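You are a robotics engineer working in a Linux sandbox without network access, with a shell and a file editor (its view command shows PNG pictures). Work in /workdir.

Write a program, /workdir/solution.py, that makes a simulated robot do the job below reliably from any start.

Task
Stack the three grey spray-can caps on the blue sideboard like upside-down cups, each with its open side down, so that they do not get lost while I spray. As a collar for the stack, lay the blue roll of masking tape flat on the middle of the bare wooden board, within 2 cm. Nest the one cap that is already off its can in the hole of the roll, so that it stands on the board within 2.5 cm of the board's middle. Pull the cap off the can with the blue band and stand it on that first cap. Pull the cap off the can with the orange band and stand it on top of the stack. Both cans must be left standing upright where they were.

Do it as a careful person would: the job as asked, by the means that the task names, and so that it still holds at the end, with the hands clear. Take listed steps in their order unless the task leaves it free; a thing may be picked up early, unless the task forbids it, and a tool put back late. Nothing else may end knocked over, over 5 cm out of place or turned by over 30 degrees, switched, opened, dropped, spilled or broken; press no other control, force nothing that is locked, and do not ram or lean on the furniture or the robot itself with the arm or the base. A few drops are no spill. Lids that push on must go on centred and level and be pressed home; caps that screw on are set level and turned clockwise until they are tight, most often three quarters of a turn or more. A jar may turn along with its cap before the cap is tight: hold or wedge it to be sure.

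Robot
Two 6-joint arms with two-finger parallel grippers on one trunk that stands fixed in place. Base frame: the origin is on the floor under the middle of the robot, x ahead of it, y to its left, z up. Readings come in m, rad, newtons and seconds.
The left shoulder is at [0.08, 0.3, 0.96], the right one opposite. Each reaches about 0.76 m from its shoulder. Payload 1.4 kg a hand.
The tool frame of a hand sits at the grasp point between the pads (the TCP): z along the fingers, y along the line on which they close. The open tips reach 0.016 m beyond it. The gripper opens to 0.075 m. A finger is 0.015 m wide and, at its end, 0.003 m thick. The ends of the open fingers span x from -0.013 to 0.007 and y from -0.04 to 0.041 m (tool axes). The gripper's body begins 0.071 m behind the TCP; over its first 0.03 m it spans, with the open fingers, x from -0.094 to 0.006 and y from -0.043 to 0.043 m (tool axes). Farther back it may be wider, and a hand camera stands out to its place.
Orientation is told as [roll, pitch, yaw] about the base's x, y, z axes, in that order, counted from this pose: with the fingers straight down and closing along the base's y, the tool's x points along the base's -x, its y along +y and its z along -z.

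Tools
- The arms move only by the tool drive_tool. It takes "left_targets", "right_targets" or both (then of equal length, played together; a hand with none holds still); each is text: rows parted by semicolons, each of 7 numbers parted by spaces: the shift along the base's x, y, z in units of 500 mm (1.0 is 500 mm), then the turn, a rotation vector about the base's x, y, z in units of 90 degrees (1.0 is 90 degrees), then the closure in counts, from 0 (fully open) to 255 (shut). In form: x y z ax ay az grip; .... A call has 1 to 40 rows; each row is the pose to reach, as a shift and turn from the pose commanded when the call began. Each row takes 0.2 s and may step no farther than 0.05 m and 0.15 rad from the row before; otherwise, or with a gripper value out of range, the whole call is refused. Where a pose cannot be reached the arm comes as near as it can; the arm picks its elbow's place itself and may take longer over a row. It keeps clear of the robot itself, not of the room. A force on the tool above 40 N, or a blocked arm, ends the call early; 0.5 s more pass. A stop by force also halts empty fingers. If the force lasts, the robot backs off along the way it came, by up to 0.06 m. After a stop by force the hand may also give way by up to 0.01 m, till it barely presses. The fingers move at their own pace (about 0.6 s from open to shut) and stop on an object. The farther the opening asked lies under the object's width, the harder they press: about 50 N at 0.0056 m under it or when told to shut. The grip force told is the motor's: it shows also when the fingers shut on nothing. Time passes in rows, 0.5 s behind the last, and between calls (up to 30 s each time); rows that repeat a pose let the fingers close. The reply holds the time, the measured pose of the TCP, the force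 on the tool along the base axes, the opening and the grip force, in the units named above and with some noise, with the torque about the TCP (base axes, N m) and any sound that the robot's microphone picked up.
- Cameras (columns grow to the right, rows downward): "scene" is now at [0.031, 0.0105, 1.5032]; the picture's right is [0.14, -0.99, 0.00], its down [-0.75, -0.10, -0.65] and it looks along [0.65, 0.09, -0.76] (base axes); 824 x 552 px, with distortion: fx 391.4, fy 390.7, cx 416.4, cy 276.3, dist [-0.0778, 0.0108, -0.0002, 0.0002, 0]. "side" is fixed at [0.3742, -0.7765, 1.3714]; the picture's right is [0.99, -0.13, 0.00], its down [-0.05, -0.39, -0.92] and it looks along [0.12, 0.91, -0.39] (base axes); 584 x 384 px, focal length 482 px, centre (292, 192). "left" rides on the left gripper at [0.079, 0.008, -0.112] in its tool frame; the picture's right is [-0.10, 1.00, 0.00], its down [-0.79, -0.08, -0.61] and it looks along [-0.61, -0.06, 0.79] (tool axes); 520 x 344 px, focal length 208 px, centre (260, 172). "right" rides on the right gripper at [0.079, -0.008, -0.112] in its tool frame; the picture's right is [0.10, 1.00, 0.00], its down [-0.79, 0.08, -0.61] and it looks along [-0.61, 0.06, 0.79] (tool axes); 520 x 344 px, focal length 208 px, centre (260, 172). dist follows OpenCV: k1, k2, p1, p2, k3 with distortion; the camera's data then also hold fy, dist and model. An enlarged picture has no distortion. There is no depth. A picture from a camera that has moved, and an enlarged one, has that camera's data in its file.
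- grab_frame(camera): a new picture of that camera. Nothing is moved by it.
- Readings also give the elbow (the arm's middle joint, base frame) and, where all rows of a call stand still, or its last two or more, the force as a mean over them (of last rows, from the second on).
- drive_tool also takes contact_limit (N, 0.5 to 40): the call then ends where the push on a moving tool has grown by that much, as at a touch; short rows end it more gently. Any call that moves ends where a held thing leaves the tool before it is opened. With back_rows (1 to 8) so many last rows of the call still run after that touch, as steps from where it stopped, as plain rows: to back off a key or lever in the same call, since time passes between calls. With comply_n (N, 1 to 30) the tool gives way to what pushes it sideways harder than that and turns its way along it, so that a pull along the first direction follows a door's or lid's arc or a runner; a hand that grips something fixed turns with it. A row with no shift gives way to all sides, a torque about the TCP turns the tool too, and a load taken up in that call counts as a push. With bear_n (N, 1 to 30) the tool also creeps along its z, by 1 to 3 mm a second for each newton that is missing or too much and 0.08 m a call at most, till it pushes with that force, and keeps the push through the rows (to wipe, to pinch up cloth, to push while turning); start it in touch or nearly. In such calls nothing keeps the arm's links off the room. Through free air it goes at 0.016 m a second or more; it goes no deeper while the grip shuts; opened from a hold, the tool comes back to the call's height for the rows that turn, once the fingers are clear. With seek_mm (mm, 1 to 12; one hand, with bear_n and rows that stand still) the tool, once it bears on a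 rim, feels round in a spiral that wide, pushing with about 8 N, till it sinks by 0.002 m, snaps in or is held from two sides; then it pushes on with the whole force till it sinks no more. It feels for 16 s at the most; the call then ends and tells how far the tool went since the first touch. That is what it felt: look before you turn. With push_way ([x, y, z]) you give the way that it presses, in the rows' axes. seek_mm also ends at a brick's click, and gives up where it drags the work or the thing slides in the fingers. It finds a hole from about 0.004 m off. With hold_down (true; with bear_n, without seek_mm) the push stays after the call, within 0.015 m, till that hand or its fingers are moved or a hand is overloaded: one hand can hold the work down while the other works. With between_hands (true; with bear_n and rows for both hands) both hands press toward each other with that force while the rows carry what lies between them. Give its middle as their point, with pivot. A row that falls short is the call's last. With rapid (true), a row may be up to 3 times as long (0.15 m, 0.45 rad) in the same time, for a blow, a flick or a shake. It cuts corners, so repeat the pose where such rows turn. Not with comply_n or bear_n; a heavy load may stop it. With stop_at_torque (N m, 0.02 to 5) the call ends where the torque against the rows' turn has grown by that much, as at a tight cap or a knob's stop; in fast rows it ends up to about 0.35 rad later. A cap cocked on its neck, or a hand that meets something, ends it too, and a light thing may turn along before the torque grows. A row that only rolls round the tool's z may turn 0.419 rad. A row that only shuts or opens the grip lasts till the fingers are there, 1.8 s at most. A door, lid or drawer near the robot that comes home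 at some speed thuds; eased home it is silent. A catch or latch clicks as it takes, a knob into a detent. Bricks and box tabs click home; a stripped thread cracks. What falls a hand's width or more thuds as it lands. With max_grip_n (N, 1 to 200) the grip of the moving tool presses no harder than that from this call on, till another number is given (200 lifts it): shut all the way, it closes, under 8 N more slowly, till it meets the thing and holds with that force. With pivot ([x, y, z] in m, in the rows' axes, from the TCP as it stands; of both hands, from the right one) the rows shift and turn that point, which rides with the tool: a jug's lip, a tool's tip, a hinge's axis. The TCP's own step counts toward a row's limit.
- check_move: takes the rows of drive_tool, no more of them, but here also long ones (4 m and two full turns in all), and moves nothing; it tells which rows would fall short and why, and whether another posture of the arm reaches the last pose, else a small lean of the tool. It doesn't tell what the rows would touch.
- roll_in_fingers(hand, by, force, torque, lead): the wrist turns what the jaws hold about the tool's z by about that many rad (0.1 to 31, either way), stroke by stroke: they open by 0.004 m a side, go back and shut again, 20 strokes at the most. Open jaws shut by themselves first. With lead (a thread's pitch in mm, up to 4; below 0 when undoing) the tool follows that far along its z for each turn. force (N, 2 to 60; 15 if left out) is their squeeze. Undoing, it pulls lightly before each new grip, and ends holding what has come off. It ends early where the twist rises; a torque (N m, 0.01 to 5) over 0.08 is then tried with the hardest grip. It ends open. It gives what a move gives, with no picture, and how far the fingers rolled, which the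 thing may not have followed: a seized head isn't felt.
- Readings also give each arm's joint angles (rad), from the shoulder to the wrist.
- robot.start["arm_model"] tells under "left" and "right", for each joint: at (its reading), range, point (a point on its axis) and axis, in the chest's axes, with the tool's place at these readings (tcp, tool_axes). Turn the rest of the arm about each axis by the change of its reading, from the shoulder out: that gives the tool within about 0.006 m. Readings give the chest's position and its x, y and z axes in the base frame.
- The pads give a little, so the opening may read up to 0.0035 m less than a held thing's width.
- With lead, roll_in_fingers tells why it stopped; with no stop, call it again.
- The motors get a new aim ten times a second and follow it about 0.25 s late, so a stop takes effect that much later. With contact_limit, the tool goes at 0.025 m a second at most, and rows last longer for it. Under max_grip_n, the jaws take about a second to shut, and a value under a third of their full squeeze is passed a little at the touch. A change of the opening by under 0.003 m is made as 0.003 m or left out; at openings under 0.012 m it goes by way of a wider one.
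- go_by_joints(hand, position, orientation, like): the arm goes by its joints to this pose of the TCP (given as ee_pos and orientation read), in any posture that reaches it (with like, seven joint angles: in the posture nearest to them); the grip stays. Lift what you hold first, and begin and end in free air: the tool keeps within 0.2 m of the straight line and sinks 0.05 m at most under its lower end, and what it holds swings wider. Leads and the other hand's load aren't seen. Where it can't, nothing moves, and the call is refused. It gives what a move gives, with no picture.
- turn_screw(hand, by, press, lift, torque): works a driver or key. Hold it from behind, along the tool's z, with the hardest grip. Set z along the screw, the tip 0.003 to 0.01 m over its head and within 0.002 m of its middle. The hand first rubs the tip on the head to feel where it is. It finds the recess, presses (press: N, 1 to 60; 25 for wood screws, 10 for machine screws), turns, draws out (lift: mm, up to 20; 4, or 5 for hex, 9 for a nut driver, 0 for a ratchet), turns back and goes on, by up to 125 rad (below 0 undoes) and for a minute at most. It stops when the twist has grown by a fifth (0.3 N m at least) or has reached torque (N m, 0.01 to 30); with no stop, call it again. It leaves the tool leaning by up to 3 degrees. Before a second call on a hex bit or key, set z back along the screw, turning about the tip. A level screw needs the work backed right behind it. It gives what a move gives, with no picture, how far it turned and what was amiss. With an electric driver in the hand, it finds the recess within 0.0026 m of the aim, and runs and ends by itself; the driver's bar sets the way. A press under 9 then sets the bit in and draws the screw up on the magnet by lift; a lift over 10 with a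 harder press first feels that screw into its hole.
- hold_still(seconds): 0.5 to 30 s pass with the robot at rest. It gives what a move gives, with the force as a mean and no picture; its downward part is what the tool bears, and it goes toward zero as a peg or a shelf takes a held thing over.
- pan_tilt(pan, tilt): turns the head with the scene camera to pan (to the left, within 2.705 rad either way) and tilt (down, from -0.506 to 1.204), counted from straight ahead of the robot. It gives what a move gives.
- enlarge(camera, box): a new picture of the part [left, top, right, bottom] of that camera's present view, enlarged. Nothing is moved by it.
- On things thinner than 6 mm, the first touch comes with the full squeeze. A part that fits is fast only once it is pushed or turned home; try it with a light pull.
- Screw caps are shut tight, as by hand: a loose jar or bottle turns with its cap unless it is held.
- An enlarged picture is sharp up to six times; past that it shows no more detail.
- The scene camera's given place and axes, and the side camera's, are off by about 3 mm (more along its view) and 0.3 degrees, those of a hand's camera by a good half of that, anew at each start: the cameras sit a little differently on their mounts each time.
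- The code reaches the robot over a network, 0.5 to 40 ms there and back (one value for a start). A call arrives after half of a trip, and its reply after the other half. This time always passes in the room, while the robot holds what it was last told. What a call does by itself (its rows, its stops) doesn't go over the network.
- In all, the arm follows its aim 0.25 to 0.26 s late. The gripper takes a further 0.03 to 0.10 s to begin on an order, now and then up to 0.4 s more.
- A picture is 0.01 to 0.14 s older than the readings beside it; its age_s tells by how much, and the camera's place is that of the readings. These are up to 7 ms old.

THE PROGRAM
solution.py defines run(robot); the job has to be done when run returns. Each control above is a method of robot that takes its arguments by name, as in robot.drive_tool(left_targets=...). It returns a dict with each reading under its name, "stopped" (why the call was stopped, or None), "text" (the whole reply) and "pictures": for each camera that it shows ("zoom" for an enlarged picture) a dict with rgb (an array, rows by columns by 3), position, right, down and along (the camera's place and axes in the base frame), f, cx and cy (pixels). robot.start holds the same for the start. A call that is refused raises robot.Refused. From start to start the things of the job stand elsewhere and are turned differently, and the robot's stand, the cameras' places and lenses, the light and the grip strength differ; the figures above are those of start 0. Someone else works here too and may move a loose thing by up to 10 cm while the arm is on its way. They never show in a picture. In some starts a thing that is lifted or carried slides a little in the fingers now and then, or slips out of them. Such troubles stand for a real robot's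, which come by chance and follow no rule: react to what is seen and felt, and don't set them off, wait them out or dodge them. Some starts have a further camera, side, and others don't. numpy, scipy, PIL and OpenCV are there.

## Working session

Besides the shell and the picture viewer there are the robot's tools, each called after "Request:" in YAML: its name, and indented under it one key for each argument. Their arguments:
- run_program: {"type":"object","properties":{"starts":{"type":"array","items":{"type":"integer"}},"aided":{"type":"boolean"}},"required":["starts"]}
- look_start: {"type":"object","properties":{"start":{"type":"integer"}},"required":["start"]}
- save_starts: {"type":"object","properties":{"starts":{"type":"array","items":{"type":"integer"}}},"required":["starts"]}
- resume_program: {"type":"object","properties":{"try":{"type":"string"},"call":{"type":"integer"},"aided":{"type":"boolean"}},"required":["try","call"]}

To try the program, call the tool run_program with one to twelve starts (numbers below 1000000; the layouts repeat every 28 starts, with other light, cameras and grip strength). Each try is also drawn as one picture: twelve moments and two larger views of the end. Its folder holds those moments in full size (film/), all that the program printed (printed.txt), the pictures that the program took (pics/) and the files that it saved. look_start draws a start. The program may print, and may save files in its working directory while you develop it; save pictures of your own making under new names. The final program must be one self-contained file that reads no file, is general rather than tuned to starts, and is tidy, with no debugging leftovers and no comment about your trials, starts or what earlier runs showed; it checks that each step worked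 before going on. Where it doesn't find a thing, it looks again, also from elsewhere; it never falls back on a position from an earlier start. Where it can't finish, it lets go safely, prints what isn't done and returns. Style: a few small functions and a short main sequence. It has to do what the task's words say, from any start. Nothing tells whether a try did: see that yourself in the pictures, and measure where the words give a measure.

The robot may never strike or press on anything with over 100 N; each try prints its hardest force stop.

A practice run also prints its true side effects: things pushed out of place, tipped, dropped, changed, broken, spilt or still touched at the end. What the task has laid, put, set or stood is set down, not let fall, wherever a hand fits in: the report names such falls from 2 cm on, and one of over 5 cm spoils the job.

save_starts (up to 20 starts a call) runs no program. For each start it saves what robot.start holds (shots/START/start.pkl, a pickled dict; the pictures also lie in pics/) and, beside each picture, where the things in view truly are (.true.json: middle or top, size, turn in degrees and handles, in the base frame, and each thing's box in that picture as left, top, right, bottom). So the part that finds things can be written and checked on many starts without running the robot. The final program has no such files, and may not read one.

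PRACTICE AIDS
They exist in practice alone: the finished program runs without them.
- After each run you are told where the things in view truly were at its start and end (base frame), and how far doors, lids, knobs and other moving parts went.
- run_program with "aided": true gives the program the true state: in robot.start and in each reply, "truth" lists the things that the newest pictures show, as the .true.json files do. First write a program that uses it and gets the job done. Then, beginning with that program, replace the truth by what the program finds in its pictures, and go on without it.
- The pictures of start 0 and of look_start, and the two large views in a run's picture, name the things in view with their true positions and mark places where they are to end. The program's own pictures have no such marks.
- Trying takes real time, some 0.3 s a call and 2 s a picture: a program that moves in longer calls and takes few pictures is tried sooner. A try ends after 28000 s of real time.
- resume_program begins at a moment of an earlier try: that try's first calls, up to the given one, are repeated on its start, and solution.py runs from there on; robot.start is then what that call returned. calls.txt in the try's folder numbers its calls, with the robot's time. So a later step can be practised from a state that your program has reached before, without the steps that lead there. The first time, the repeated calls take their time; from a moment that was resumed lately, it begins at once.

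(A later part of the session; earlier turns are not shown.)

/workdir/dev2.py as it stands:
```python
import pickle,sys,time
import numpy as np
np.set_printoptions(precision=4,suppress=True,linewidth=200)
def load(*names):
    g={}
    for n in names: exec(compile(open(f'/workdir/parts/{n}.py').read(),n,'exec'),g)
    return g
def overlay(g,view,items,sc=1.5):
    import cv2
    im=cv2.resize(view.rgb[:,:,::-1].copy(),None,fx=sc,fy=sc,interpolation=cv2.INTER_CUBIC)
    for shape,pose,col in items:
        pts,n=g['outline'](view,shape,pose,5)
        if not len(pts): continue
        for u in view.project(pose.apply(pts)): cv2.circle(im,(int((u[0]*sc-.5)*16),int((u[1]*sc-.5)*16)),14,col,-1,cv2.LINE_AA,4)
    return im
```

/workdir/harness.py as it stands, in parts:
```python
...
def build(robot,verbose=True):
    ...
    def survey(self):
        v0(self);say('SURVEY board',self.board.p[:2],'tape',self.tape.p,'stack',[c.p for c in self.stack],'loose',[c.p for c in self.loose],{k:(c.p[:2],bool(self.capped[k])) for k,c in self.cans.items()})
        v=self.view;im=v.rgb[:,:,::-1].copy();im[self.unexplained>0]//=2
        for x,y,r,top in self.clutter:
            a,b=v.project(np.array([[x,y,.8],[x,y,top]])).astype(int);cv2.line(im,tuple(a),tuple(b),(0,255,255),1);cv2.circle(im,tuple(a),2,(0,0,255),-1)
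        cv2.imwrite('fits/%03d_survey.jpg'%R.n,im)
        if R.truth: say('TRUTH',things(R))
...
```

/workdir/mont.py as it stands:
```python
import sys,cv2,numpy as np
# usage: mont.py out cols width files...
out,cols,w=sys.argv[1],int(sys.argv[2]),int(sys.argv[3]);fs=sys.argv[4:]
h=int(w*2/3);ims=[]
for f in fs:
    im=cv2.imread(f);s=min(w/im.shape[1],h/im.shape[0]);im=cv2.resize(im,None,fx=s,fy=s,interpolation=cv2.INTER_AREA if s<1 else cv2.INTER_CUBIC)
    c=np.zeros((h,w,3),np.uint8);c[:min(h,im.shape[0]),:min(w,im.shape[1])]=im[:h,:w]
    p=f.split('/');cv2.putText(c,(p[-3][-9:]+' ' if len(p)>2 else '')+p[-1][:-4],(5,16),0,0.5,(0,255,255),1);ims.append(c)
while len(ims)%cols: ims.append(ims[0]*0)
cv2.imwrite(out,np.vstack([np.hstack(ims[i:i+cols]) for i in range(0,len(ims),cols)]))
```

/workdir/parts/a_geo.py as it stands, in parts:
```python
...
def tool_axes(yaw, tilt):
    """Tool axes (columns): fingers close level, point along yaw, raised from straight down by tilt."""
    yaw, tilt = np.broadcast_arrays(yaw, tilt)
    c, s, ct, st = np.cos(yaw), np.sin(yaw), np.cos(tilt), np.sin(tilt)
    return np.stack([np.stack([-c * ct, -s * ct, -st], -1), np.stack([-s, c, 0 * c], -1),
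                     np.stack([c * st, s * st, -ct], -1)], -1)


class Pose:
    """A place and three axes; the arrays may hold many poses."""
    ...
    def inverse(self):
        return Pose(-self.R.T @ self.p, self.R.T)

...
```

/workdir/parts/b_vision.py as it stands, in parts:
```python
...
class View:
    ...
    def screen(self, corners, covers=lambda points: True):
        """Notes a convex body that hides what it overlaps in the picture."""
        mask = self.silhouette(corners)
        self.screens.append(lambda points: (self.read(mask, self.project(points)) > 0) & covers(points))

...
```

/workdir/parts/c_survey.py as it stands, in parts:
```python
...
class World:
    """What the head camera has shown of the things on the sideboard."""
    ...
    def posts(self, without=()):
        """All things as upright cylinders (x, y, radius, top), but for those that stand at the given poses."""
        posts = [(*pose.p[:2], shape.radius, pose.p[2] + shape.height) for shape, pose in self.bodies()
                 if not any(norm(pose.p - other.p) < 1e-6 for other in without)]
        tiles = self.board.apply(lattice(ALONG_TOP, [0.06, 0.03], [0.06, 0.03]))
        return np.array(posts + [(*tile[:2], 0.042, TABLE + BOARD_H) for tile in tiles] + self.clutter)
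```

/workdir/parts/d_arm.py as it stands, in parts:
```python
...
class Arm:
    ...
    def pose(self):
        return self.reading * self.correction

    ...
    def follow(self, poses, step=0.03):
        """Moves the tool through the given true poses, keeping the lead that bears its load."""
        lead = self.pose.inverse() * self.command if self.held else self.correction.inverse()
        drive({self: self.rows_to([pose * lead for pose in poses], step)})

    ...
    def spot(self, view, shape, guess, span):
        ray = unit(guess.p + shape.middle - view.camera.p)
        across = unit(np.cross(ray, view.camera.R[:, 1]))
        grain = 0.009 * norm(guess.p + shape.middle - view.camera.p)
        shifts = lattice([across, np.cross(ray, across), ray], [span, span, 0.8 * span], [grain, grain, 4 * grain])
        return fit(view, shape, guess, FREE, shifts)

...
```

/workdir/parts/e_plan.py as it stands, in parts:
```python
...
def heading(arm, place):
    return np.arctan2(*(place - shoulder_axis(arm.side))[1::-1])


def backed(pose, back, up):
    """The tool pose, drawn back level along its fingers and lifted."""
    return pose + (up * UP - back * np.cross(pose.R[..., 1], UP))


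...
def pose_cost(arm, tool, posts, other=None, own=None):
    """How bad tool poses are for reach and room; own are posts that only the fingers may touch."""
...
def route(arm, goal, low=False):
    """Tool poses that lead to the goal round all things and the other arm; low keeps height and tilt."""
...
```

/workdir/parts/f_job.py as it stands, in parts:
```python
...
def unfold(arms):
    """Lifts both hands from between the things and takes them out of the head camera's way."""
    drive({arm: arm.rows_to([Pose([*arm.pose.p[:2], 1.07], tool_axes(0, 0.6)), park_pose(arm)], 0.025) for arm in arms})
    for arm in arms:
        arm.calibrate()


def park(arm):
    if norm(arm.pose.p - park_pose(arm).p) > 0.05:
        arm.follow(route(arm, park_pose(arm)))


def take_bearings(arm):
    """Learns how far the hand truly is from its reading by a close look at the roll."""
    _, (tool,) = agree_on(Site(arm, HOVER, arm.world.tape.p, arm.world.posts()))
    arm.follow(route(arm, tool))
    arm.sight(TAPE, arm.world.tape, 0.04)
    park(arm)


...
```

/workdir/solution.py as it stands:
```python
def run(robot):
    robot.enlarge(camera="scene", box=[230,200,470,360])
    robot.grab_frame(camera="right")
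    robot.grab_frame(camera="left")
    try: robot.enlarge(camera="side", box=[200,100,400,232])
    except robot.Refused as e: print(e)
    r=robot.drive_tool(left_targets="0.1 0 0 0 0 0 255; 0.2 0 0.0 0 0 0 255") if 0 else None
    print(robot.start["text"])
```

View /tmp/m.png

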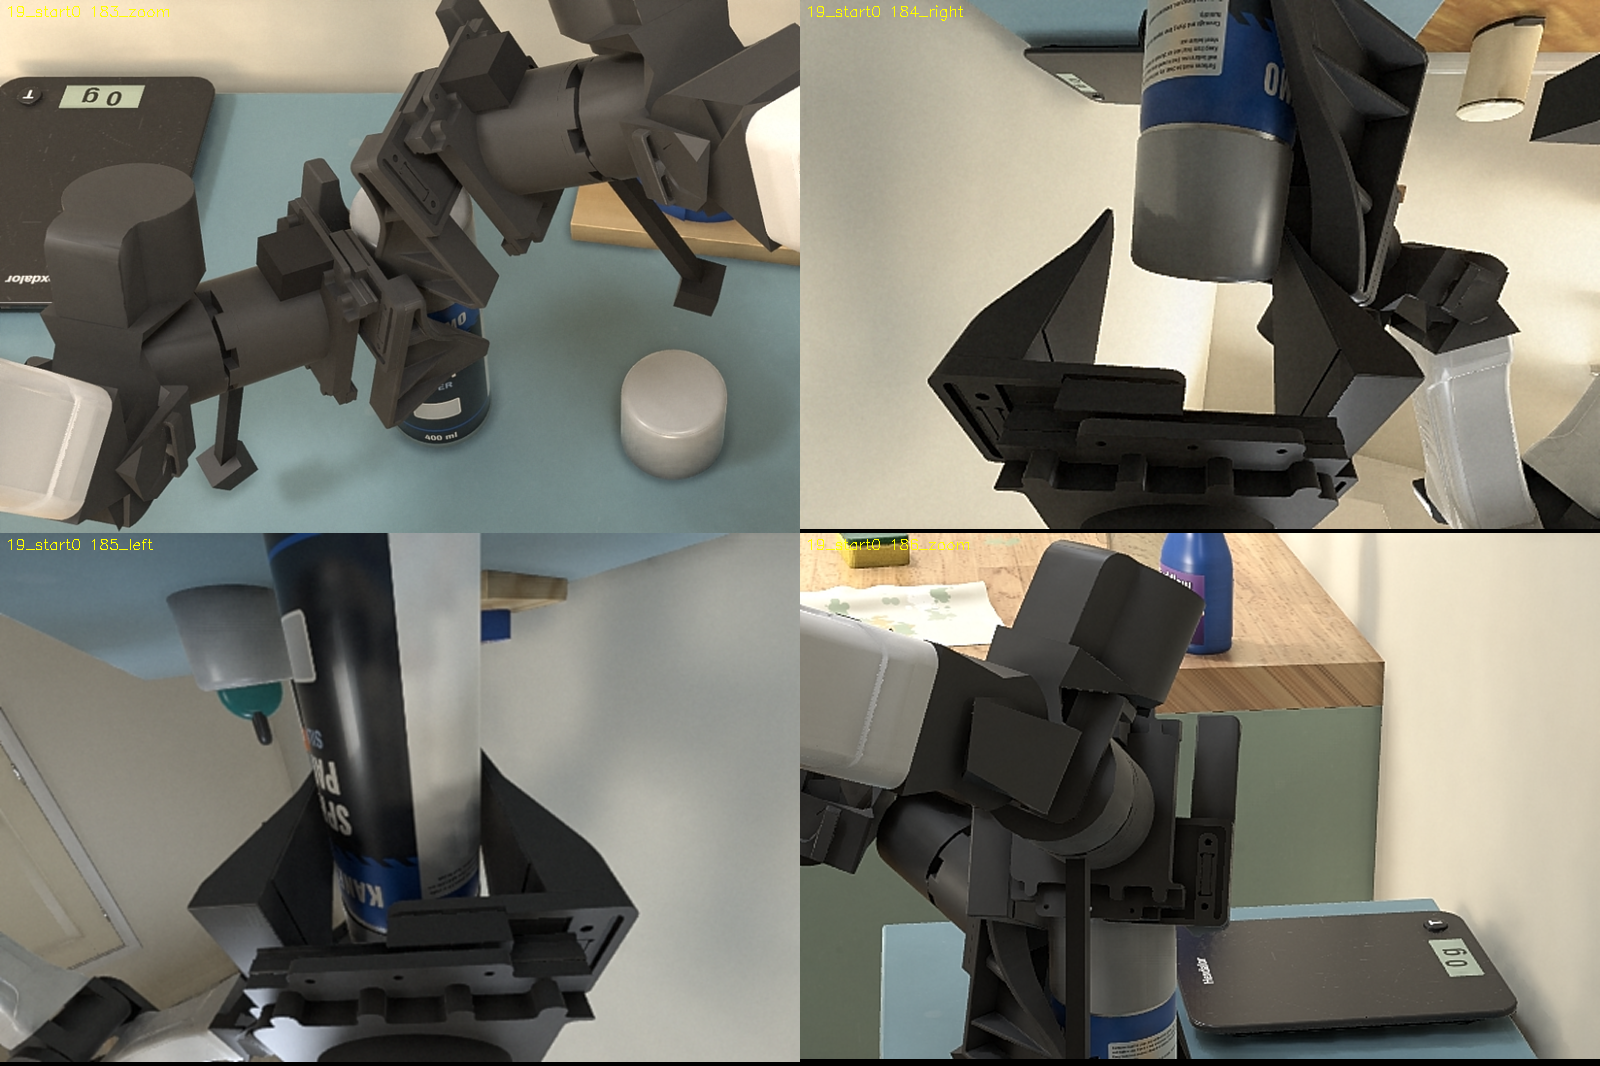

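```bash
cd /workdir; echo START1; grep -v "scene" runs/018_start1/log.txt | awk -F'[# ]' '($2>=449 && $2<=453) || ($2>=478&&$2<=492)' | cut -c1-220; echo START2;  grep -v "scene" runs/018_start2/log.txt | awk -F'[# ]' '($2>=196 && $2<=213) || ($2>=320 && $2<=322) || ($2>=350&&$2<=357)||($2>=536 && $2<=538) || ($2>=564&&$2<=573)' | cut -c1-220; python3 mont.py /tmp/m.png 3 600 $(ls runs/018_start1/fits/48[23]* runs/018_start2/fits/35[45]* runs/018_start2/fits/56[67]*)
```

```text
START1
#449 436s     T ('lid', [0.421, -0.156, 0.974], 3)
#449 436s     d r [ 0.4314 -0.1524  0.8956] yt [58.  82.3] lead [ -0. -22. -45.] [-8.3  2.4 -5.4] F [-2.1 -1.2 17.6] 0.0636
#449 436s     d l [ 0.44   -0.1592  0.9837] yt [-110.7   82.8] lead [-18.  -2.  50.] [-2.6  3.4 -3.3] F [ -9.9   7.3 -13.4] 0.064
#450 437s     d r [ 0.4316 -0.1525  0.8955] yt [58.  82.3] lead [ -1. -23. -48.] [-8.9  2.4 -5.5] F [-4.  -0.9 14.7] 0.0636
#450 437s     d l [ 0.4402 -0.1592  0.9842] yt [-110.6   82.7] lead [-19.  -3.  55.] [-3.2  3.1 -3.6] F [ -5.9   5.3 -13.5] 0.064
#451 438s     T ('spray ', [0.433, -0.16, 0.893], 8) ('lid', [0.418, -0.155, 1.002], 1)
#451 438s SOUND heard: pop
#451 438s     d r [ 0.4381 -0.1556  0.897 ] yt [57.5 82.3] lead [ -7. -21. -53.] [-6.6  6.7 -5.6] F [-6.3 -0.8 14.7] 0.0636
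#451 438s     d l [ 0.4377 -0.1588  1.0101] yt [-111.3   84.6] lead [-17.  -4.  33.] [-3.2 -0.8 -3.3] F [ 6.9 -2.3 -3.4] 0.064
#452 440s     T ('spray ', [0.431, -0.164, 0.891], 4) ('lid', [0.422, -0.157, 1.029], 3)
#452 440s     d r [ 0.4361 -0.1583  0.8977] yt [56.2 81.9] lead [-3. -1. -2.] [ 0.1  1.9 -0.3] F [ 2.4  1.3 -3. ] 0.0636
#452 440s     d l [ 0.4412 -0.1601  1.0363] yt [-111.3   83.4] lead [-2. -1.  5.] [-0.3 -0.5  0.1] F [ 4.6 -0.7  0.4] 0.064
#453 440s   fit held hand [ 0.4418 -0.1592  1.0021] d [-1.2 -2.9  1.6] tilt 3.6 q 0.75
#478 467s     T ('spray ', [0.436, -0.237, 0.889], 0) ('lid', [0.448, -0.083, 1.038], 3)
#478 467s   grip r (0.075,) -> 0.0746 0.1
#479 470s > park right
#480 475s > stack_cap left
#481 478s     T ('lid', [0.568, -0.1, 1.022], 5)
#482 478s   fit held hand [ 0.5867 -0.0931  0.9916] d [ 0.1 -1.8  1.9] tilt 0.6 q 0.82
#483 478s   fit CAP hand [ 0.6592 -0.1123  0.8692] d [0. 0. 0.] tilt 0.0 q 0.00
#483 478s TROUBLE the left hand does not see the thing where it was
#483 478s > put_aside left
#484 488s     T ('lid', [0.505, -0.053, 0.875], 1)
#485 488s   fit held hand [ 0.5171 -0.043   0.8411] d [-0.6  0.1 -0.7] tilt 0.4 q 0.86
#485 488s > set_down left
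#486 489s     T ('lid', [0.509, -0.055, 0.883], 4)
#487 491s     T ('lid', [0.511, -0.057, 0.886], 5)
#487 491s STOP stopped in row 4 (left hand): the force on the tool passed its limit at 40 N (the readings are from after the stop); the commanded pose is now the measured one
#487 491s TROUBLE stopped in row 4 (left hand): the force on the tool passed its limit at 40 N (the readings are from after the stop); the commanded pose is now the measured one
#487 491s > put_aside left
#488 498s     T ('lid', [0.504, -0.049, 0.871], 3)
#489 498s   fit held hand [ 0.5158 -0.0386  0.8379] d [0.4 0.1 0.2] tilt 0.1 q 0.85
#489 498s > set_down left
#490 499s     T ('lid', [0.509, -0.053, 0.882], 3)
#491 501s     T ('lid', [0.513, -0.057, 0.887], 5)
#491 501s STOP stopped in row 4 (left hand): the force on the tool passed its limit at 40 N (the readings are from after the stop); the commanded pose is now the measured one
#491 501s TROUBLE stopped in row 4 (left hand): the force on the tool passed its limit at 40 N (the readings are from after the stop); the commanded pose is now the measured one
#491 501s > put_aside left
#492 508s     T ('lid', [0.502, -0.05, 0.872], 3)
START2
#198 210s   settle r [0.435 0.121 0.983] yt [75. 56.] calls 3 miss [0.2 0.8 1.1] lead [-0.  1. -7.] slack 88
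#199 210s   fit CAP hand [0.4462 0.1643 0.9479] d [1.1 4.5 0.5] tilt 3.2 q 0.86
#201 212s   settle r [0.435 0.121 0.983] yt [75. 56.] calls 2 miss [-0.4  0.2 -1. ] lead [ 1.  2. -3.] slack 72
#202 212s   fit CAP hand [0.4449 0.159  0.9477] d [-0.2 -0.8  0.3] tilt 0.9 q 0.87
#205 215s     T ('spray ', [0.441, 0.163, 0.89], 1)
#206 215s     T ('spray ', [0.441, 0.162, 0.89], 1) ('lid', [0.441, 0.164, 0.973], 1)
#207 216s     T ('lid', [0.441, 0.163, 0.973], 1)
#208 217s     T ('spray ', [0.44, 0.162, 0.89], 1) ('lid', [0.44, 0.163, 0.973], 1)
#209 218s   settle r [0.445 0.16  0.98 ] yt [75. 56.] calls 7 miss [ 1.2 -0.4 -0.2] lead [-24.   9. -13.] slack 40
#210 218s   fit CAP hand [0.4419 0.1599 0.9474] d [-3.2  0.2 -0. ] tilt 1.4 q 0.91
#212 219s     T ('spray ', [0.439, 0.161, 0.89], 1) ('lid', [0.438, 0.162, 0.973], 1)
#212 219s TROUBLE the right arm is held up
#212 219s > let_go right
#213 220s   grip r (0.075,) -> 0.0744 0.1
#320 338s     T ('spray ', [0.403, 0.08, 0.89], 2) ('lid', [0.395, 0.094, 1.035], 4)
#320 338s SOUND heard: pop
#320 338s     d l [0.4033 0.0769 0.8928] yt [-69.3  81.8] lead [-10.  11. -41.] [4.7 5.9 2.1] F [-1.5 -1.6  9.9] 0.065
#320 338s     d r [0.3966 0.0847 1.041 ] yt [107.9  60.4] lead [-4.  1.  4.] [1.  1.  0.4] F [8.2 3.7 4.2] 0.064
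#321 339s     T ('spray ', [0.403, 0.082, 0.89], 1) ('lid', [0.402, 0.087, 1.039], 1)
#321 339s     d l [0.403  0.078  0.8943] yt [-69.   80.9] lead [-0.  1. -1.] [-0.1  1.3  0.5] F [ 0.6 -1.2  0.3] 0.065
#321 339s     d r [0.4029 0.0783 1.0444] yt [108.2  55.9] lead [ 2.  0. -3.] [-0.6 -0.1  0.2] F [-2.6 -2.  -2. ] 0.064
#322 339s   fit held hand [0.4028 0.0779 1.0122] d [-1.1  0.8  0.2] tilt 2.5 q 0.82
#350 367s     T ('spray ', [0.547, 0.217, 0.889], 0)
#350 367s   grip l (0.075,) -> 0.075 0.0
#351 369s > park left
#352 374s > stack_cap right
#353 379s     T ('lid', [0.572, -0.011, 0.983], 2)
#354 379s   fit held hand [ 0.5684 -0.0139  0.9546] d [1.3 1.1 0.3] tilt 1.2 q 0.79
#355 379s     T ('lid', [0.572, -0.011, 0.982], 2)
#355 379s   fit CAP hand [ 0.6266 -0.0358  0.8163] d [-6.8 -7.8 -1.7] tilt 1.3 q 0.00
#355 379s TROUBLE the right hand does not see the thing where it was
#355 379s > park left
#355 379s > put_aside right
#356 388s     T ('lid', [0.488, 0.081, 0.86], 3)
#357 388s   fit held hand [0.4819 0.0796 0.8323] d [-0.8  0.2  0.1] tilt 0.6 q 0.76
#357 388s > set_down right
#536 556s     T ('spray ', [0.402, -0.155, 0.891], 3) ('lid', [0.389, -0.166, 1.059], 7)
#536 556s SOUND heard: pop
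#536 556s     d r [ 0.4043 -0.1537  0.8951] yt [64.1 80.6] lead [-14. -21. -53.] [-6.6  7.5 -3. ] F [-2.8 -1.4 18. ] 0.0649
#536 556s     d l [ 0.3902 -0.1716  1.0739] yt [-117.8   77.1] lead [-7. -0.  9.] [-1.   0.4 -1.8] F [-0.6  2.3  0.1] 0.0633
#537 557s     T ('spray ', [0.401, -0.157, 0.89], 2) ('lid', [0.397, -0.16, 1.065], 3)
#537 557s     d r [ 0.4038 -0.1561  0.8971] yt [63.5 79.6] lead [  4. -10.  -1.] [-0.2  1.1 -0.3] F [ 0.8  0.9 -3.1] 0.0647
#537 557s     d l [ 0.4009 -0.1655  1.079 ] yt [-113.8   71.3] lead [ 2. -1. -5.] [0.6 0.3 0.4] F [-6.7  4.8 -3.5] 0.0633
#538 557s   fit held hand [ 0.406  -0.1525  1.0365] d [ 2.5  1.8 -0.4] tilt 0.3 q 0.73
#564 585s > stack_cap left
#565 590s     T ('lid', [0.579, -0.05, 1.014], 6)
#566 590s   fit held hand [ 0.5743 -0.0351  0.9867] d [-0.7  0.3 -0. ] tilt 0.4 q 0.86
#567 590s   fit CAP hand [ 0.636  -0.0252  0.8692] d [0. 0. 0.] tilt 0.0 q 0.00
#567 590s TROUBLE the left hand does not see the thing where it was
#567 590s > put_aside left
#568 598s     T ('lid', [0.495, 0.082, 0.876], 8)
#569 598s   fit held hand [0.4776 0.0854 0.8421] d [-0.7  0.9 -0. ] tilt 0.4 q 0.86
#569 598s > set_down left
#570 599s     T ('lid', [0.497, 0.077, 0.864], 10)
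#571 600s     T ('lid', [0.497, 0.075, 0.863], 12)
#572 601s     T ('lid', [0.494, 0.079, 0.861], 15)
#572 601s STOP stopped in row 2 (left hand): the force on the tool passed its limit at 41 N (the readings are from after the stop); the commanded pose is now the measured one
#572 601s TROUBLE stopped in row 2 (left hand): the force on the tool passed its limit at 41 N (the readings are from after the stop); the commanded pose is now the measured one
#572 601s > put_aside left
#573 608s     T ('lid', [0.497, 0.067, 0.865], 4)
```

View /tmp/m.png

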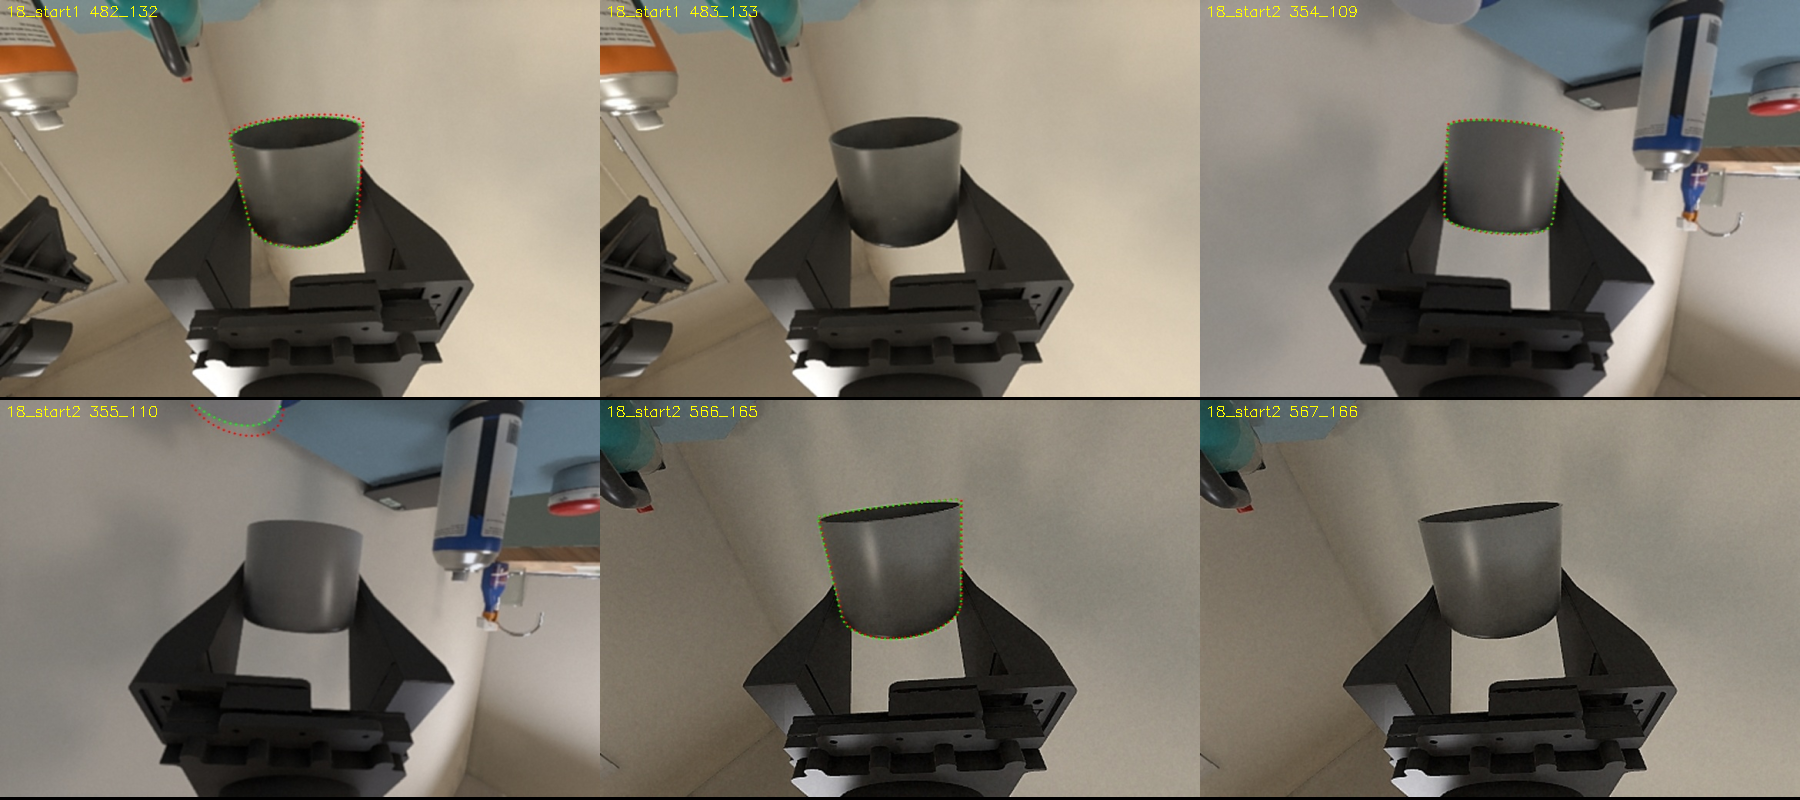

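```bash
cd /workdir; for s in 0 1 2; do echo start $s; grep -B1 "corr" runs/018_start$s/log.txt | grep -v '^--' | paste - - | awk '{$1=$1};1' | sed 's/#[0-9]* [0-9]*s//g' | cut -c1-150 | sort -s -t'r' -k1,1 ; done | head -70; cat kin.py | head -40
```

```text
start 0
 fit BOARD hand [ 0.6502 -0.0669 0.7924] d [ 0.4 -2. -7.6] tilt 0.8 q 1.00  corr r [-6. 1. -7.] [-0.1 -2.4 0.1]
 fit CAN hand [ 0.5499 -0.2218 0.8091] d [-4.2 -1.1 9.1] tilt 4.5 q 0.92  corr r [-11. 4. -13.] [-0.1 0.6 -0.5]
 fit CAN hand [ 0.5541 -0.225 0.7891] d [ 3.1 -5.2 -10.9] tilt 1.0 q 0.87  corr r [-12. 6. -13.] [ 0.2 -0.9 -1.1]
 fit CAN hand [0.5777 0.2483 0.7961] d [12. -1.2 -3.9] tilt 3.4 q 0.82  corr l [-17. -7. -19.] [-2.6 -0.7 3.7]
 fit CAN hand [0.5795 0.2484 0.8047] d [10.9 -0.4 4.7] tilt 4.8 q 0.80  corr l [-17. -6. -20.] [-2.8 0.1 3.8]
 fit CAP hand [ 0.4074 -0.0957 0.9647] d [-7.9 22.7 17.3] tilt 6.0 q 0.81  corr l [-15. 3. 11.] [-3. 1.3 3.9]
 fit CAP hand [ 0.4109 -0.0233 0.9198] d [ -3.3 13.9 -27.6] tilt 8.3 q 0.87  corr l [-19. 3. 3.] [-4.2 3.7 2.6]
 fit CAP hand [ 0.447 -0.0193 0.7918] d [ 5.6 10.8 -8.2] tilt 2.6 q 0.97  corr r [ -7. 4. -11.] [ 0.1 -0.3 -0.5]
 fit CAP hand [ 0.6699 -0.039 0.8504] d [ 13.6 20.4 -18.8] tilt 3.5 q 1.00  corr l [-17. -12. -1.] [-4.1 -1.7 3.1]
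 fit CAP hand [ 0.6711 -0.0539 0.809 ] d [13.6 5.3 -9. ] tilt 1.1 q 0.90  corr r [-13. 1. -8.] [-0.2 0.1 -0.4]
 fit CAP hand [0.4143 0.0289 0.9454] d [-0.9 -8.9 -2. ] tilt 2.4 q 0.91  corr r [-16. -0. -2.] [-0.4 -0.1 0.1]
 fit CAP hand [0.4618 0.1007 0.9479] d [ 6.6 -17.2 0.5] tilt 5.7 q 0.93  corr r [-19. 12. -2.] [ 0.7 2.8 -1.4]
 fit TAPE hand [ 0.6568 -0.0635 0.8155] d [ 0.8 -4.5 -2.5] tilt 0.4 q 1.00  corr r [-6. 4. -7.] [ 0.2 -2.5 -0.7]
 fit TAPE hand [0.4037 0.2365 0.7834] d [ -7. -3.1 -16.6] tilt 4.9 q 1.00  corr l [ -9. -3. -11.] [-2. -3.8 2.4]
 fit TAPE hand [0.4105 0.2382 0.7963] d [-0.3 -1.5 -3.7] tilt 1.8 q 1.00  corr r [-0. 2. -3.] [ 0.3 -1.7 -0.4]
 fit TAPE hand [0.4111 0.2398 0.7998] d [ 0.3 0.1 -0.2] tilt 0.2 q 1.00  corr r [-0. 2. -4.] [ 0.2 -1.6 -0.3]
start 1
 fit BOARD hand [ 0.6537 -0.1144 0.7957] d [ 3. 1.3 -4.3] tilt 0.3 q 1.00  corr r [-0. -0. -5.] [-0.4 -0.1 0.4]
 fit CAN hand [ 0.44 -0.2426 0.7967] d [ 5.8 -4.6 -3.3] tilt 0.1 q 0.85  corr r [-2. 1. -7.] [-0.5 0.8 -0.1]
 fit CAN hand [0.6091 0.0836 0.7925] d [10.5 -7.8 -7.5] tilt 0.3 q 0.89  corr l [-13. 3. -23.] [ 0.8 -3.5 -1.2]
 fit CAP hand [ 0.4279 -0.1598 0.9582] d [-11.3 -0.4 10.8] tilt 3.6 q 0.67  corr l [-12. 8. -10.] [ 0.4 -0.5 0.4]
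 fit CAP hand [ 0.4603 -0.141 0.8049] d [-2.5 -2.5 4.9] tilt 2.8 q 0.97  corr r [0. 1. 1.] [-0.3 1.9 0. ]
 fit CAP hand [ 0.6571 -0.118 0.8119] d [-0.9 -6.7 -6.1] tilt 1.5 q 0.84  corr r [-7. -0. 0.] [-1.2 1.4 1. ]
 fit CAP hand [0.431 0.032 0.9463] d [-6.4 -5.5 -1.1] tilt 2.7 q 0.92  corr r [-11. -11. 4.] [-1.1 2.1 0.9]
 fit TAPE hand [ 0.6537 -0.1147 0.8145] d [-1.8 -2.8 -3.5] tilt 0.9 q 1.00  corr r [-1. 3. 0.] [-0.4 0.1 0.1]
 fit TAPE hand [0.4791 0.0218 0.7839] d [ -2.1 9.1 -16.1] tilt 3.6 q 1.00  corr l [-9. -4. -9.] [ 0.7 -3.4 -0.8]
 fit TAPE hand [0.4804 0.0136 0.7978] d [-0.9 0.9 -2.2] tilt 0.2 q 0.99  corr r [-1. -1. -1.] [ 0.1 -0.2 -0.1]
 fit TAPE hand [0.4821 0.0126 0.8013] d [ 0.8 -0.1 1.3] tilt 0.4 q 0.94  corr r [-1. -1. -1.] [-0. 0.2 0. ]
start 2
 fit BOARD hand [ 0.6298 -0.0297 0.7989] d [ 3.4 -1.9 -1.1] tilt 0.4 q 1.00  corr r [ 1. 2. -3.] [-0.1 -0.4 0.1]
 fit CAN hand [ 0.4064 -0.173 0.7976] d [ 3.3 4.5 -2.4] tilt 0.7 q 0.83  corr r [ 1. -2. -9.] [-0.1 -1.6 0. ]
 fit CAN hand [0.5452 0.2243 0.7951] d [ 0.8 3.2 -4.9] tilt 1.7 q 0.86  corr l [10. 6. 3.] [-1.8 1.2 2.2]
 fit CAN hand [0.5485 0.2185 0.7931] d [ 1.6 -0.7 -6.9] tilt 0.8 q 0.87  corr l [9. 5. 3.] [-1.9 1.4 2.6]
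 fit CAP hand [ 0.3983 -0.1626 0.9419] d [-5.8 -4.6 -5.5] tilt 3.8 q 0.87  corr l [ 5. 14. 3.] [-1.1 4.6 -0.5]
 fit CAP hand [ 0.4577 -0.0334 0.8015] d [ 0.4 -4.2 1.5] tilt 1.6 q 0.95  corr l [ 5. 10. 6.] [-2.4 3.7 3.1]
 fit CAP hand [ 0.6346 -0.0297 0.8182] d [ 1.2 -1.7 0.2] tilt 1.8 q 0.87  corr r [-3. -0. -1.] [-0.8 0.8 1.3]
 fit CAP hand [0.4115 0.0797 0.9472] d [ 6.9 1.1 -0.2] tilt 1.8 q 0.97  corr r [ 1. 1. -4.] [ 0.5 1. -0.8]
 fit CAP hand [0.4395 0.1659 0.9467] d [-5.5 6.2 -0.7] tilt 2.7 q 0.92  corr r [-5. -5. -7.] [ 0.5 2.5 -0.7]
 fit CAP hand [0.4841 0.0813 0.7946] d [-4.2 -4.2 -5.4] tilt 1.3 q 0.97  corr r [-4. 1. -3.] [-0.2 1.4 0.3]
 fit TAPE hand [ 0.6306 -0.0197 0.8169] d [-0.6 7.1 -1.1] tilt 0.5 q 1.00  corr l [8. 6. 9.] [-2. 2.6 2.5]
 fit TAPE hand [0.3923 0.1279 0.8125] d [ -2.4 -14.5 12.5] tilt 3.8 q 0.99  corr l [6. 9. 7.] [-1.7 2.7 2. ]
 fit TAPE hand [0.3938 0.143 0.7989] d [-0.9 0.6 -1.1] tilt 0.2 q 0.97  corr r [-1. -1. -1.] [ 0.1 -0.1 -0.1]
 fit TAPE hand [0.3945 0.1441 0.7984] d [-0.2 1.7 -1.6] tilt 0.1 q 1.00  corr r [-1. -2. -3.] [ 0.1 -0. -0.1]
import numpy as np
from scipy.spatial.transform import Rotation as Rot
from scipy.optimize import least_squares
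CH=np.array([0,0,0.96])
def fk(m,q,full=False):
    R=np.eye(3);t=np.zeros(3);pts=[];axs=[]
    for a,p,ax,qi in zip(m['at'],m['point'],m['axis'],q):
        p=np.array(p);ax=np.array(ax,float)
        pts.append(R@p+t+CH);axs.append(R@ax)
        if not ax.any(): continue
        Ri=Rot.from_rotvec(ax/np.linalg.norm(ax)*(qi-a)).as_matrix()
        t=R@(p-Ri@p)+t;R=R@Ri
    P=R@np.array(m['tcp'])+t+CH;A=R@np.array(m['tool_axes']).T
    return (P,A,pts,axs) if full else (P,A)
R0=np.diag([-1.,1,-1])
def toolR(yaw,tilt,roll=0):
    return Rot.from_euler('z',yaw).as_matrix()@Rot.from_euler('y',-tilt).as_matrix()@R0@Rot.from_euler('z',roll).as_matrix()
def ik(m,P,A,q0=None):
    idx=[0,1,3,4,5,6];rg=np.array(m['range'])[idx]
    q=np.array(m['at'] if q0 is None else q0,float)
    def f(x):
        q[idx]=x;p,a=fk(m,q)
        return np.r_[p-P,0.2*Rot.from_matrix(a@A.T).as_rotvec()]
    r=least_squares(f,np.clip(q[idx],rg[:,0]+1e-3,rg[:,1]-1e-3),bounds=(rg[:,0],rg[:,1]),max_nfev=60)
    q[idx]=r.x
    return q.copy(),np.linalg.norm(r.fun)
```

```bash
cd /workdir; cat > stub_cal.py <<'EOF'
import sys; sys.path.insert(0,'/workdir')
import harness,pickle,numpy as np
def run(robot):
    g,robot=harness.build(robot)
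    globals().update({k:v for k,v in g.items() if k!='run'})
    world=World(robot)
    arms=left,right=Arm(robot,world,"left"),Arm(robot,world,"right")
    left.other,right.other=right,left
    unfold(arms);world.survey()
    data=[]
    for arm in arms:
        take_bearings(arm)
        things=[(TAPE,world.tape),(CAP,world.loose[0]),(BOARD,world.board)]+[(CAN,c) for c in world.cans.values()]
        for shape,thing in things:
            for dy,tilt,h,back in [(0,50,.12,.05),(-50,50,.14,.08),(50,50,.14,.08),(0,65,.09,.1),(-50,70,.12,.15),(50,70,.12,.15)] if shape is not CAN else [(0,82,.13,.1),(-40,82,.13,.1),(40,82,.13,.1)]:
                R=tool_axes(heading(arm,thing.p)+np.radians(dy),np.radians(tilt))
                tool=backed(Pose(thing.p,R),back,h)
                if pose_cost(arm,tool,world.posts())>0.4: continue
                try:
                    arm.follow(route(arm,tool))
                    view=arm.view();world.screen(view,shape,thing)
                    seen,q=arm.spot(view,shape,thing,0.045)
                except Trouble as t: print(t);continue
                if q>0.7:
                    rel=arm.pose.inverse()*seen
                    data.append((arm.side,[k for k in('TAPE','CAP','BOARD','CAN') if g[k] is shape][0],q,arm.reading.p,arm.reading.R,rel.p,rel.R,thing.p,thing.R))
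        park(arm)
    pickle.dump(data,open('cal.pkl','wb'));print(len(data))
EOF
cp stub_cal.py solution.py
```

```text
(no output)
```

Request:
run_program:
  starts: [0,1,2,10]
  aided: true

```text
start 0: the program ran to its end; ended at 237 s after 83 calls; force stops 0; side effects: none; picture: runs/020_start0/film.png
truly, at the start (base frame, m): masking tape middle [0.41, 0.242, 0.812], turned -73.0 degrees; bare sample board middle [0.649, -0.065, 0.809], turned -98.0 degrees; lid middle [0.44, -0.03, 0.826], turned 90.0 degrees; spray can middle [0.568, 0.252, 0.889], turned -36.0 degrees; lid middle [0.568, 0.252, 0.973], turned -36.0 degrees; spray can middle [0.551, -0.222, 0.889], turned 77.0 degrees; lid middle [0.551, -0.222, 0.973], turned 77.0 degrees; dial middle [0.45, 0.45, 0.848], turned to 0.0 degrees (shut 0.0, open 355.0); kitchen timer middle [0.45, 0.45, 0.817], turned 90.0 degrees; kitchen scale middle [0.64, 0.4, 0.809], turned 90.0 degrees; hand vacuum middle [0.52, -0.521, 0.876], turned 100.0 degrees; top sideboard drawer middle [0.474, -0.15, 0.63], slid to 0.0 (shut 0.0, open 0.308)
truly, at the end (base frame, m): masking tape middle [0.41, 0.242, 0.812], turned -73.0 degrees; bare sample board middle [0.649, -0.065, 0.809], turned -98.0 degrees; lid middle [0.44, -0.03, 0.826], turned 90.0 degrees; spray can middle [0.568, 0.252, 0.889], turned -36.0 degrees; lid middle [0.568, 0.252, 0.973], turned -36.0 degrees; spray can middle [0.551, -0.222, 0.889], turned 77.0 degrees; lid middle [0.551, -0.222, 0.973], turned 77.0 degrees; hand vacuum power button middle [0.506, -0.442, 0.952], slid to -0.0 (shut 0.0, open 0.002); dial middle [0.45, 0.45, 0.848], turned to 0.0 degrees (shut 0.0, open 355.0); kitchen timer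 middle [0.45, 0.45, 0.817], turned 90.0 degrees; hand vacuum middle [0.52, -0.521, 0.876], turned 100.0 degrees; kitchen scale middle [0.64, 0.4, 0.809], turned 90.0 degrees
truly, parts that move: dial turns from 0 (shut) to 355 (open) degrees: 0 at the start, 0 to 0 on the way, 0 at the end; top sideboard drawer slides from 0 (shut) to 308 (open) mm: 0 at the start, 0 to 0 on the way, 0 at the end; hand vacuum power button slides from 0 (shut) to 2 (open) mm: -0 at the start, -0 to -0 on the way, -0 at the end; kitchen scale tare button slides from 0 (shut) to 2 (open) mm: -0 at the start, -0 to -0 on the way, -0 at the end
32

start 1: the program ran to its end; ended at 181 s after 71 calls; force stops 0; side effects: none; picture: runs/020_start1/film.png
truly, at the start (base frame, m): masking tape middle [0.478, 0.012, 0.812], turned 6.0 degrees; bare sample board middle [0.647, -0.116, 0.809], turned 74.0 degrees; lid middle [0.46, -0.139, 0.826], turned 90.0 degrees; spray can middle [0.595, 0.091, 0.889], turned -15.0 degrees; lid middle [0.595, 0.091, 0.973], turned -15.0 degrees; spray can middle [0.432, -0.238, 0.889], turned 40.0 degrees; lid middle [0.432, -0.238, 0.973], turned 40.0 degrees; dial middle [0.47, 0.341, 0.848], turned to 0.0 degrees (shut 0.0, open 355.0); kitchen timer middle [0.47, 0.341, 0.817], turned 90.0 degrees; kitchen scale middle [0.66, 0.291, 0.809], turned 90.0 degrees; hand vacuum power button middle [0.556, -0.442, 0.952], slid to -0.0 (shut 0.0, open 0.002); top sideboard drawer middle [0.524, -0.15, 0.63], slid to 0.0 (shut 0.0, open 0.308); hand vacuum middle [0.57, -0.521, 0.876], turned 100.0 degrees; kitchen scale tare button middle [0.746, 0.346, 0.819], slid to -0.0 (shut 0.0, open 0.002)
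truly, at the end (base frame, m): masking tape middle [0.478, 0.012, 0.812], turned 6.0 degrees; bare sample board middle [0.647, -0.116, 0.809], turned 74.0 degrees; lid middle [0.46, -0.139, 0.826], turned 90.0 degrees; spray can middle [0.595, 0.091, 0.889], turned -15.0 degrees; lid middle [0.595, 0.091, 0.973], turned -15.0 degrees; spray can middle [0.432, -0.238, 0.889], turned 40.0 degrees; lid middle [0.432, -0.238, 0.973], turned 40.0 degrees; hand vacuum power button middle [0.556, -0.442, 0.952], slid to -0.0 (shut 0.0, open 0.002); dial middle [0.47, 0.341, 0.848], turned to 0.0 degrees (shut 0.0, open 355.0); kitchen timer middle [0.47, 0.341, 0.817], turned 90.0 degrees; hand vacuum middle [0.57, -0.521, 0.876], turned 100.0 degrees
truly, parts that move: dial turns from 0 (shut) to 355 (open) degrees: 0 at the start, 0 to 0 on the way, 0 at the end; hand vacuum power button slides from 0 (shut) to 2 (open) mm: -0 at the start, -0 to -0 on the way, -0 at the end; top sideboard drawer slides from 0 (shut) to 308 (open) mm: 0 at the start, 0 to 0 on the way, 0 at the end; kitchen scale tare button slides from 0 (shut) to 2 (open) mm: -0 at the start, -0 to -0 on the way, -0 at the end
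26

start 2: the program ran to its end; ended at 176 s after 75 calls; force stops 0; side effects: spray paint was pushed out of place; picture: runs/020_start2/film.png
truly, at the start (base frame, m): masking tape middle [0.393, 0.141, 0.812], turned -116.0 degrees; bare sample board middle [0.625, -0.028, 0.809], turned -175.0 degrees; lid middle [0.456, -0.03, 0.826], turned 90.0 degrees; spray can middle [0.542, 0.22, 0.889], turned 155.0 degrees; lid middle [0.542, 0.22, 0.973], turned 155.0 degrees; spray can middle [0.402, -0.178, 0.889], turned 166.0 degrees; lid middle [0.402, -0.178, 0.973], turned 166.0 degrees; dial middle [0.466, 0.45, 0.848], turned to 0.0 degrees (shut 0.0, open 355.0); kitchen timer middle [0.466, 0.45, 0.817], turned 90.0 degrees; hand vacuum power button middle [0.506, -0.442, 0.952], slid to -0.0 (shut 0.0, open 0.002); hand vacuum middle [0.52, -0.521, 0.876], turned 100.0 degrees; kitchen scale middle [0.656, 0.4, 0.809], turned 90.0 degrees; top sideboard drawer middle [0.474, -0.15, 0.63], slid to 0.0 (shut 0.0, open 0.308); kitchen scale tare button middle [0.742, 0.455, 0.819], slid to -0.0 (shut 0.0, open 0.002)
truly, at the end (base frame, m): masking tape middle [0.393, 0.141, 0.812], turned -116.0 degrees; bare sample board middle [0.625, -0.028, 0.809], turned -175.0 degrees; lid middle [0.456, -0.03, 0.826], turned 90.0 degrees; spray can middle [0.542, 0.22, 0.889], turned 155.0 degrees; lid middle [0.542, 0.22, 0.973], turned 155.0 degrees; spray can middle [0.471, -0.204, 0.889], turned 100.0 degrees; lid middle [0.471, -0.204, 0.973], turned 100.0 degrees; dial middle [0.466, 0.45, 0.848], turned to 0.0 degrees (shut 0.0, open 355.0); kitchen timer middle [0.466, 0.45, 0.817], turned 90.0 degrees; top sideboard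 drawer middle [0.474, -0.15, 0.63], slid to 0.0 (shut 0.0, open 0.308); hand vacuum power button middle [0.506, -0.442, 0.952], slid to -0.0 (shut 0.0, open 0.002); hand vacuum middle [0.52, -0.521, 0.876], turned 100.0 degrees; kitchen scale middle [0.656, 0.4, 0.809], turned 90.0 degrees
truly, parts that move: dial turns from 0 (shut) to 355 (open) degrees: 0 at the start, 0 to 0 on the way, 0 at the end; hand vacuum power button slides from 0 (shut) to 2 (open) mm: -0 at the start, -0 to -0 on the way, -0 at the end; top sideboard drawer slides from 0 (shut) to 308 (open) mm: 0 at the start, 0 to 0 on the way, 0 at the end; kitchen scale tare button slides from 0 (shut) to 2 (open) mm: -0 at the start, -0 to -0 on the way, -0 at the end
28

start 10: the program ran to its end; ended at 164 s after 57 calls; force stops 0; side effects: none; picture: runs/020_start10/film.png
truly, at the start (base frame, m): masking tape middle [0.475, 0.014, 0.812], turned -90.0 degrees; bare sample board middle [0.699, -0.035, 0.809], turned 73.0 degrees; lid middle [0.46, -0.093, 0.826], turned 90.0 degrees; spray can middle [0.417, 0.182, 0.889], turned 137.0 degrees; lid middle [0.417, 0.182, 0.973], turned 137.0 degrees; spray can middle [0.412, -0.185, 0.889], turned 65.0 degrees; lid middle [0.412, -0.185, 0.973], turned 65.0 degrees; dial middle [0.47, 0.387, 0.848], turned to 0.0 degrees (shut 0.0, open 355.0); kitchen timer middle [0.47, 0.387, 0.817], turned 90.0 degrees; kitchen scale middle [0.66, 0.337, 0.809], turned 90.0 degrees; top sideboard drawer middle [0.524, -0.25, 0.63], slid to 0.0 (shut 0.0, open 0.308); hand vacuum middle [0.57, -0.621, 0.876], turned 100.0 degrees; kitchen scale tare button middle [0.746, 0.392, 0.819], slid to -0.0 (shut 0.0, open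 0.002)
truly, at the end (base frame, m): masking tape middle [0.475, 0.014, 0.812], turned -90.0 degrees; bare sample board middle [0.699, -0.035, 0.809], turned 73.0 degrees; lid middle [0.46, -0.093, 0.826], turned 90.0 degrees; spray can middle [0.417, 0.182, 0.889], turned 137.0 degrees; lid middle [0.417, 0.182, 0.973], turned 137.0 degrees; spray can middle [0.412, -0.185, 0.889], turned 65.0 degrees; lid middle [0.412, -0.185, 0.973], turned 65.0 degrees; dial middle [0.47, 0.387, 0.848], turned to 0.0 degrees (shut 0.0, open 355.0); hand vacuum power button middle [0.556, -0.542, 0.952], slid to -0.0 (shut 0.0, open 0.002); kitchen timer middle [0.47, 0.387, 0.817], turned 90.0 degrees; hand vacuum middle [0.57, -0.621, 0.876], turned 100.0 degrees
truly, parts that move: dial turns from 0 (shut) to 355 (open) degrees: 0 at the start, 0 to 0 on the way, 0 at the end; top sideboard drawer slides from 0 (shut) to 308 (open) mm: 0 at the start, 0 to 0 on the way, 0 at the end; kitchen scale tare button slides from 0 (shut) to 2 (open) mm: -0 at the start, -0 to -0 on the way, -0 at the end; hand vacuum power button slides from 0 (shut) to 2 (open) mm: -0 at the start, -0 to -0 on the way, -0 at the end
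19
```

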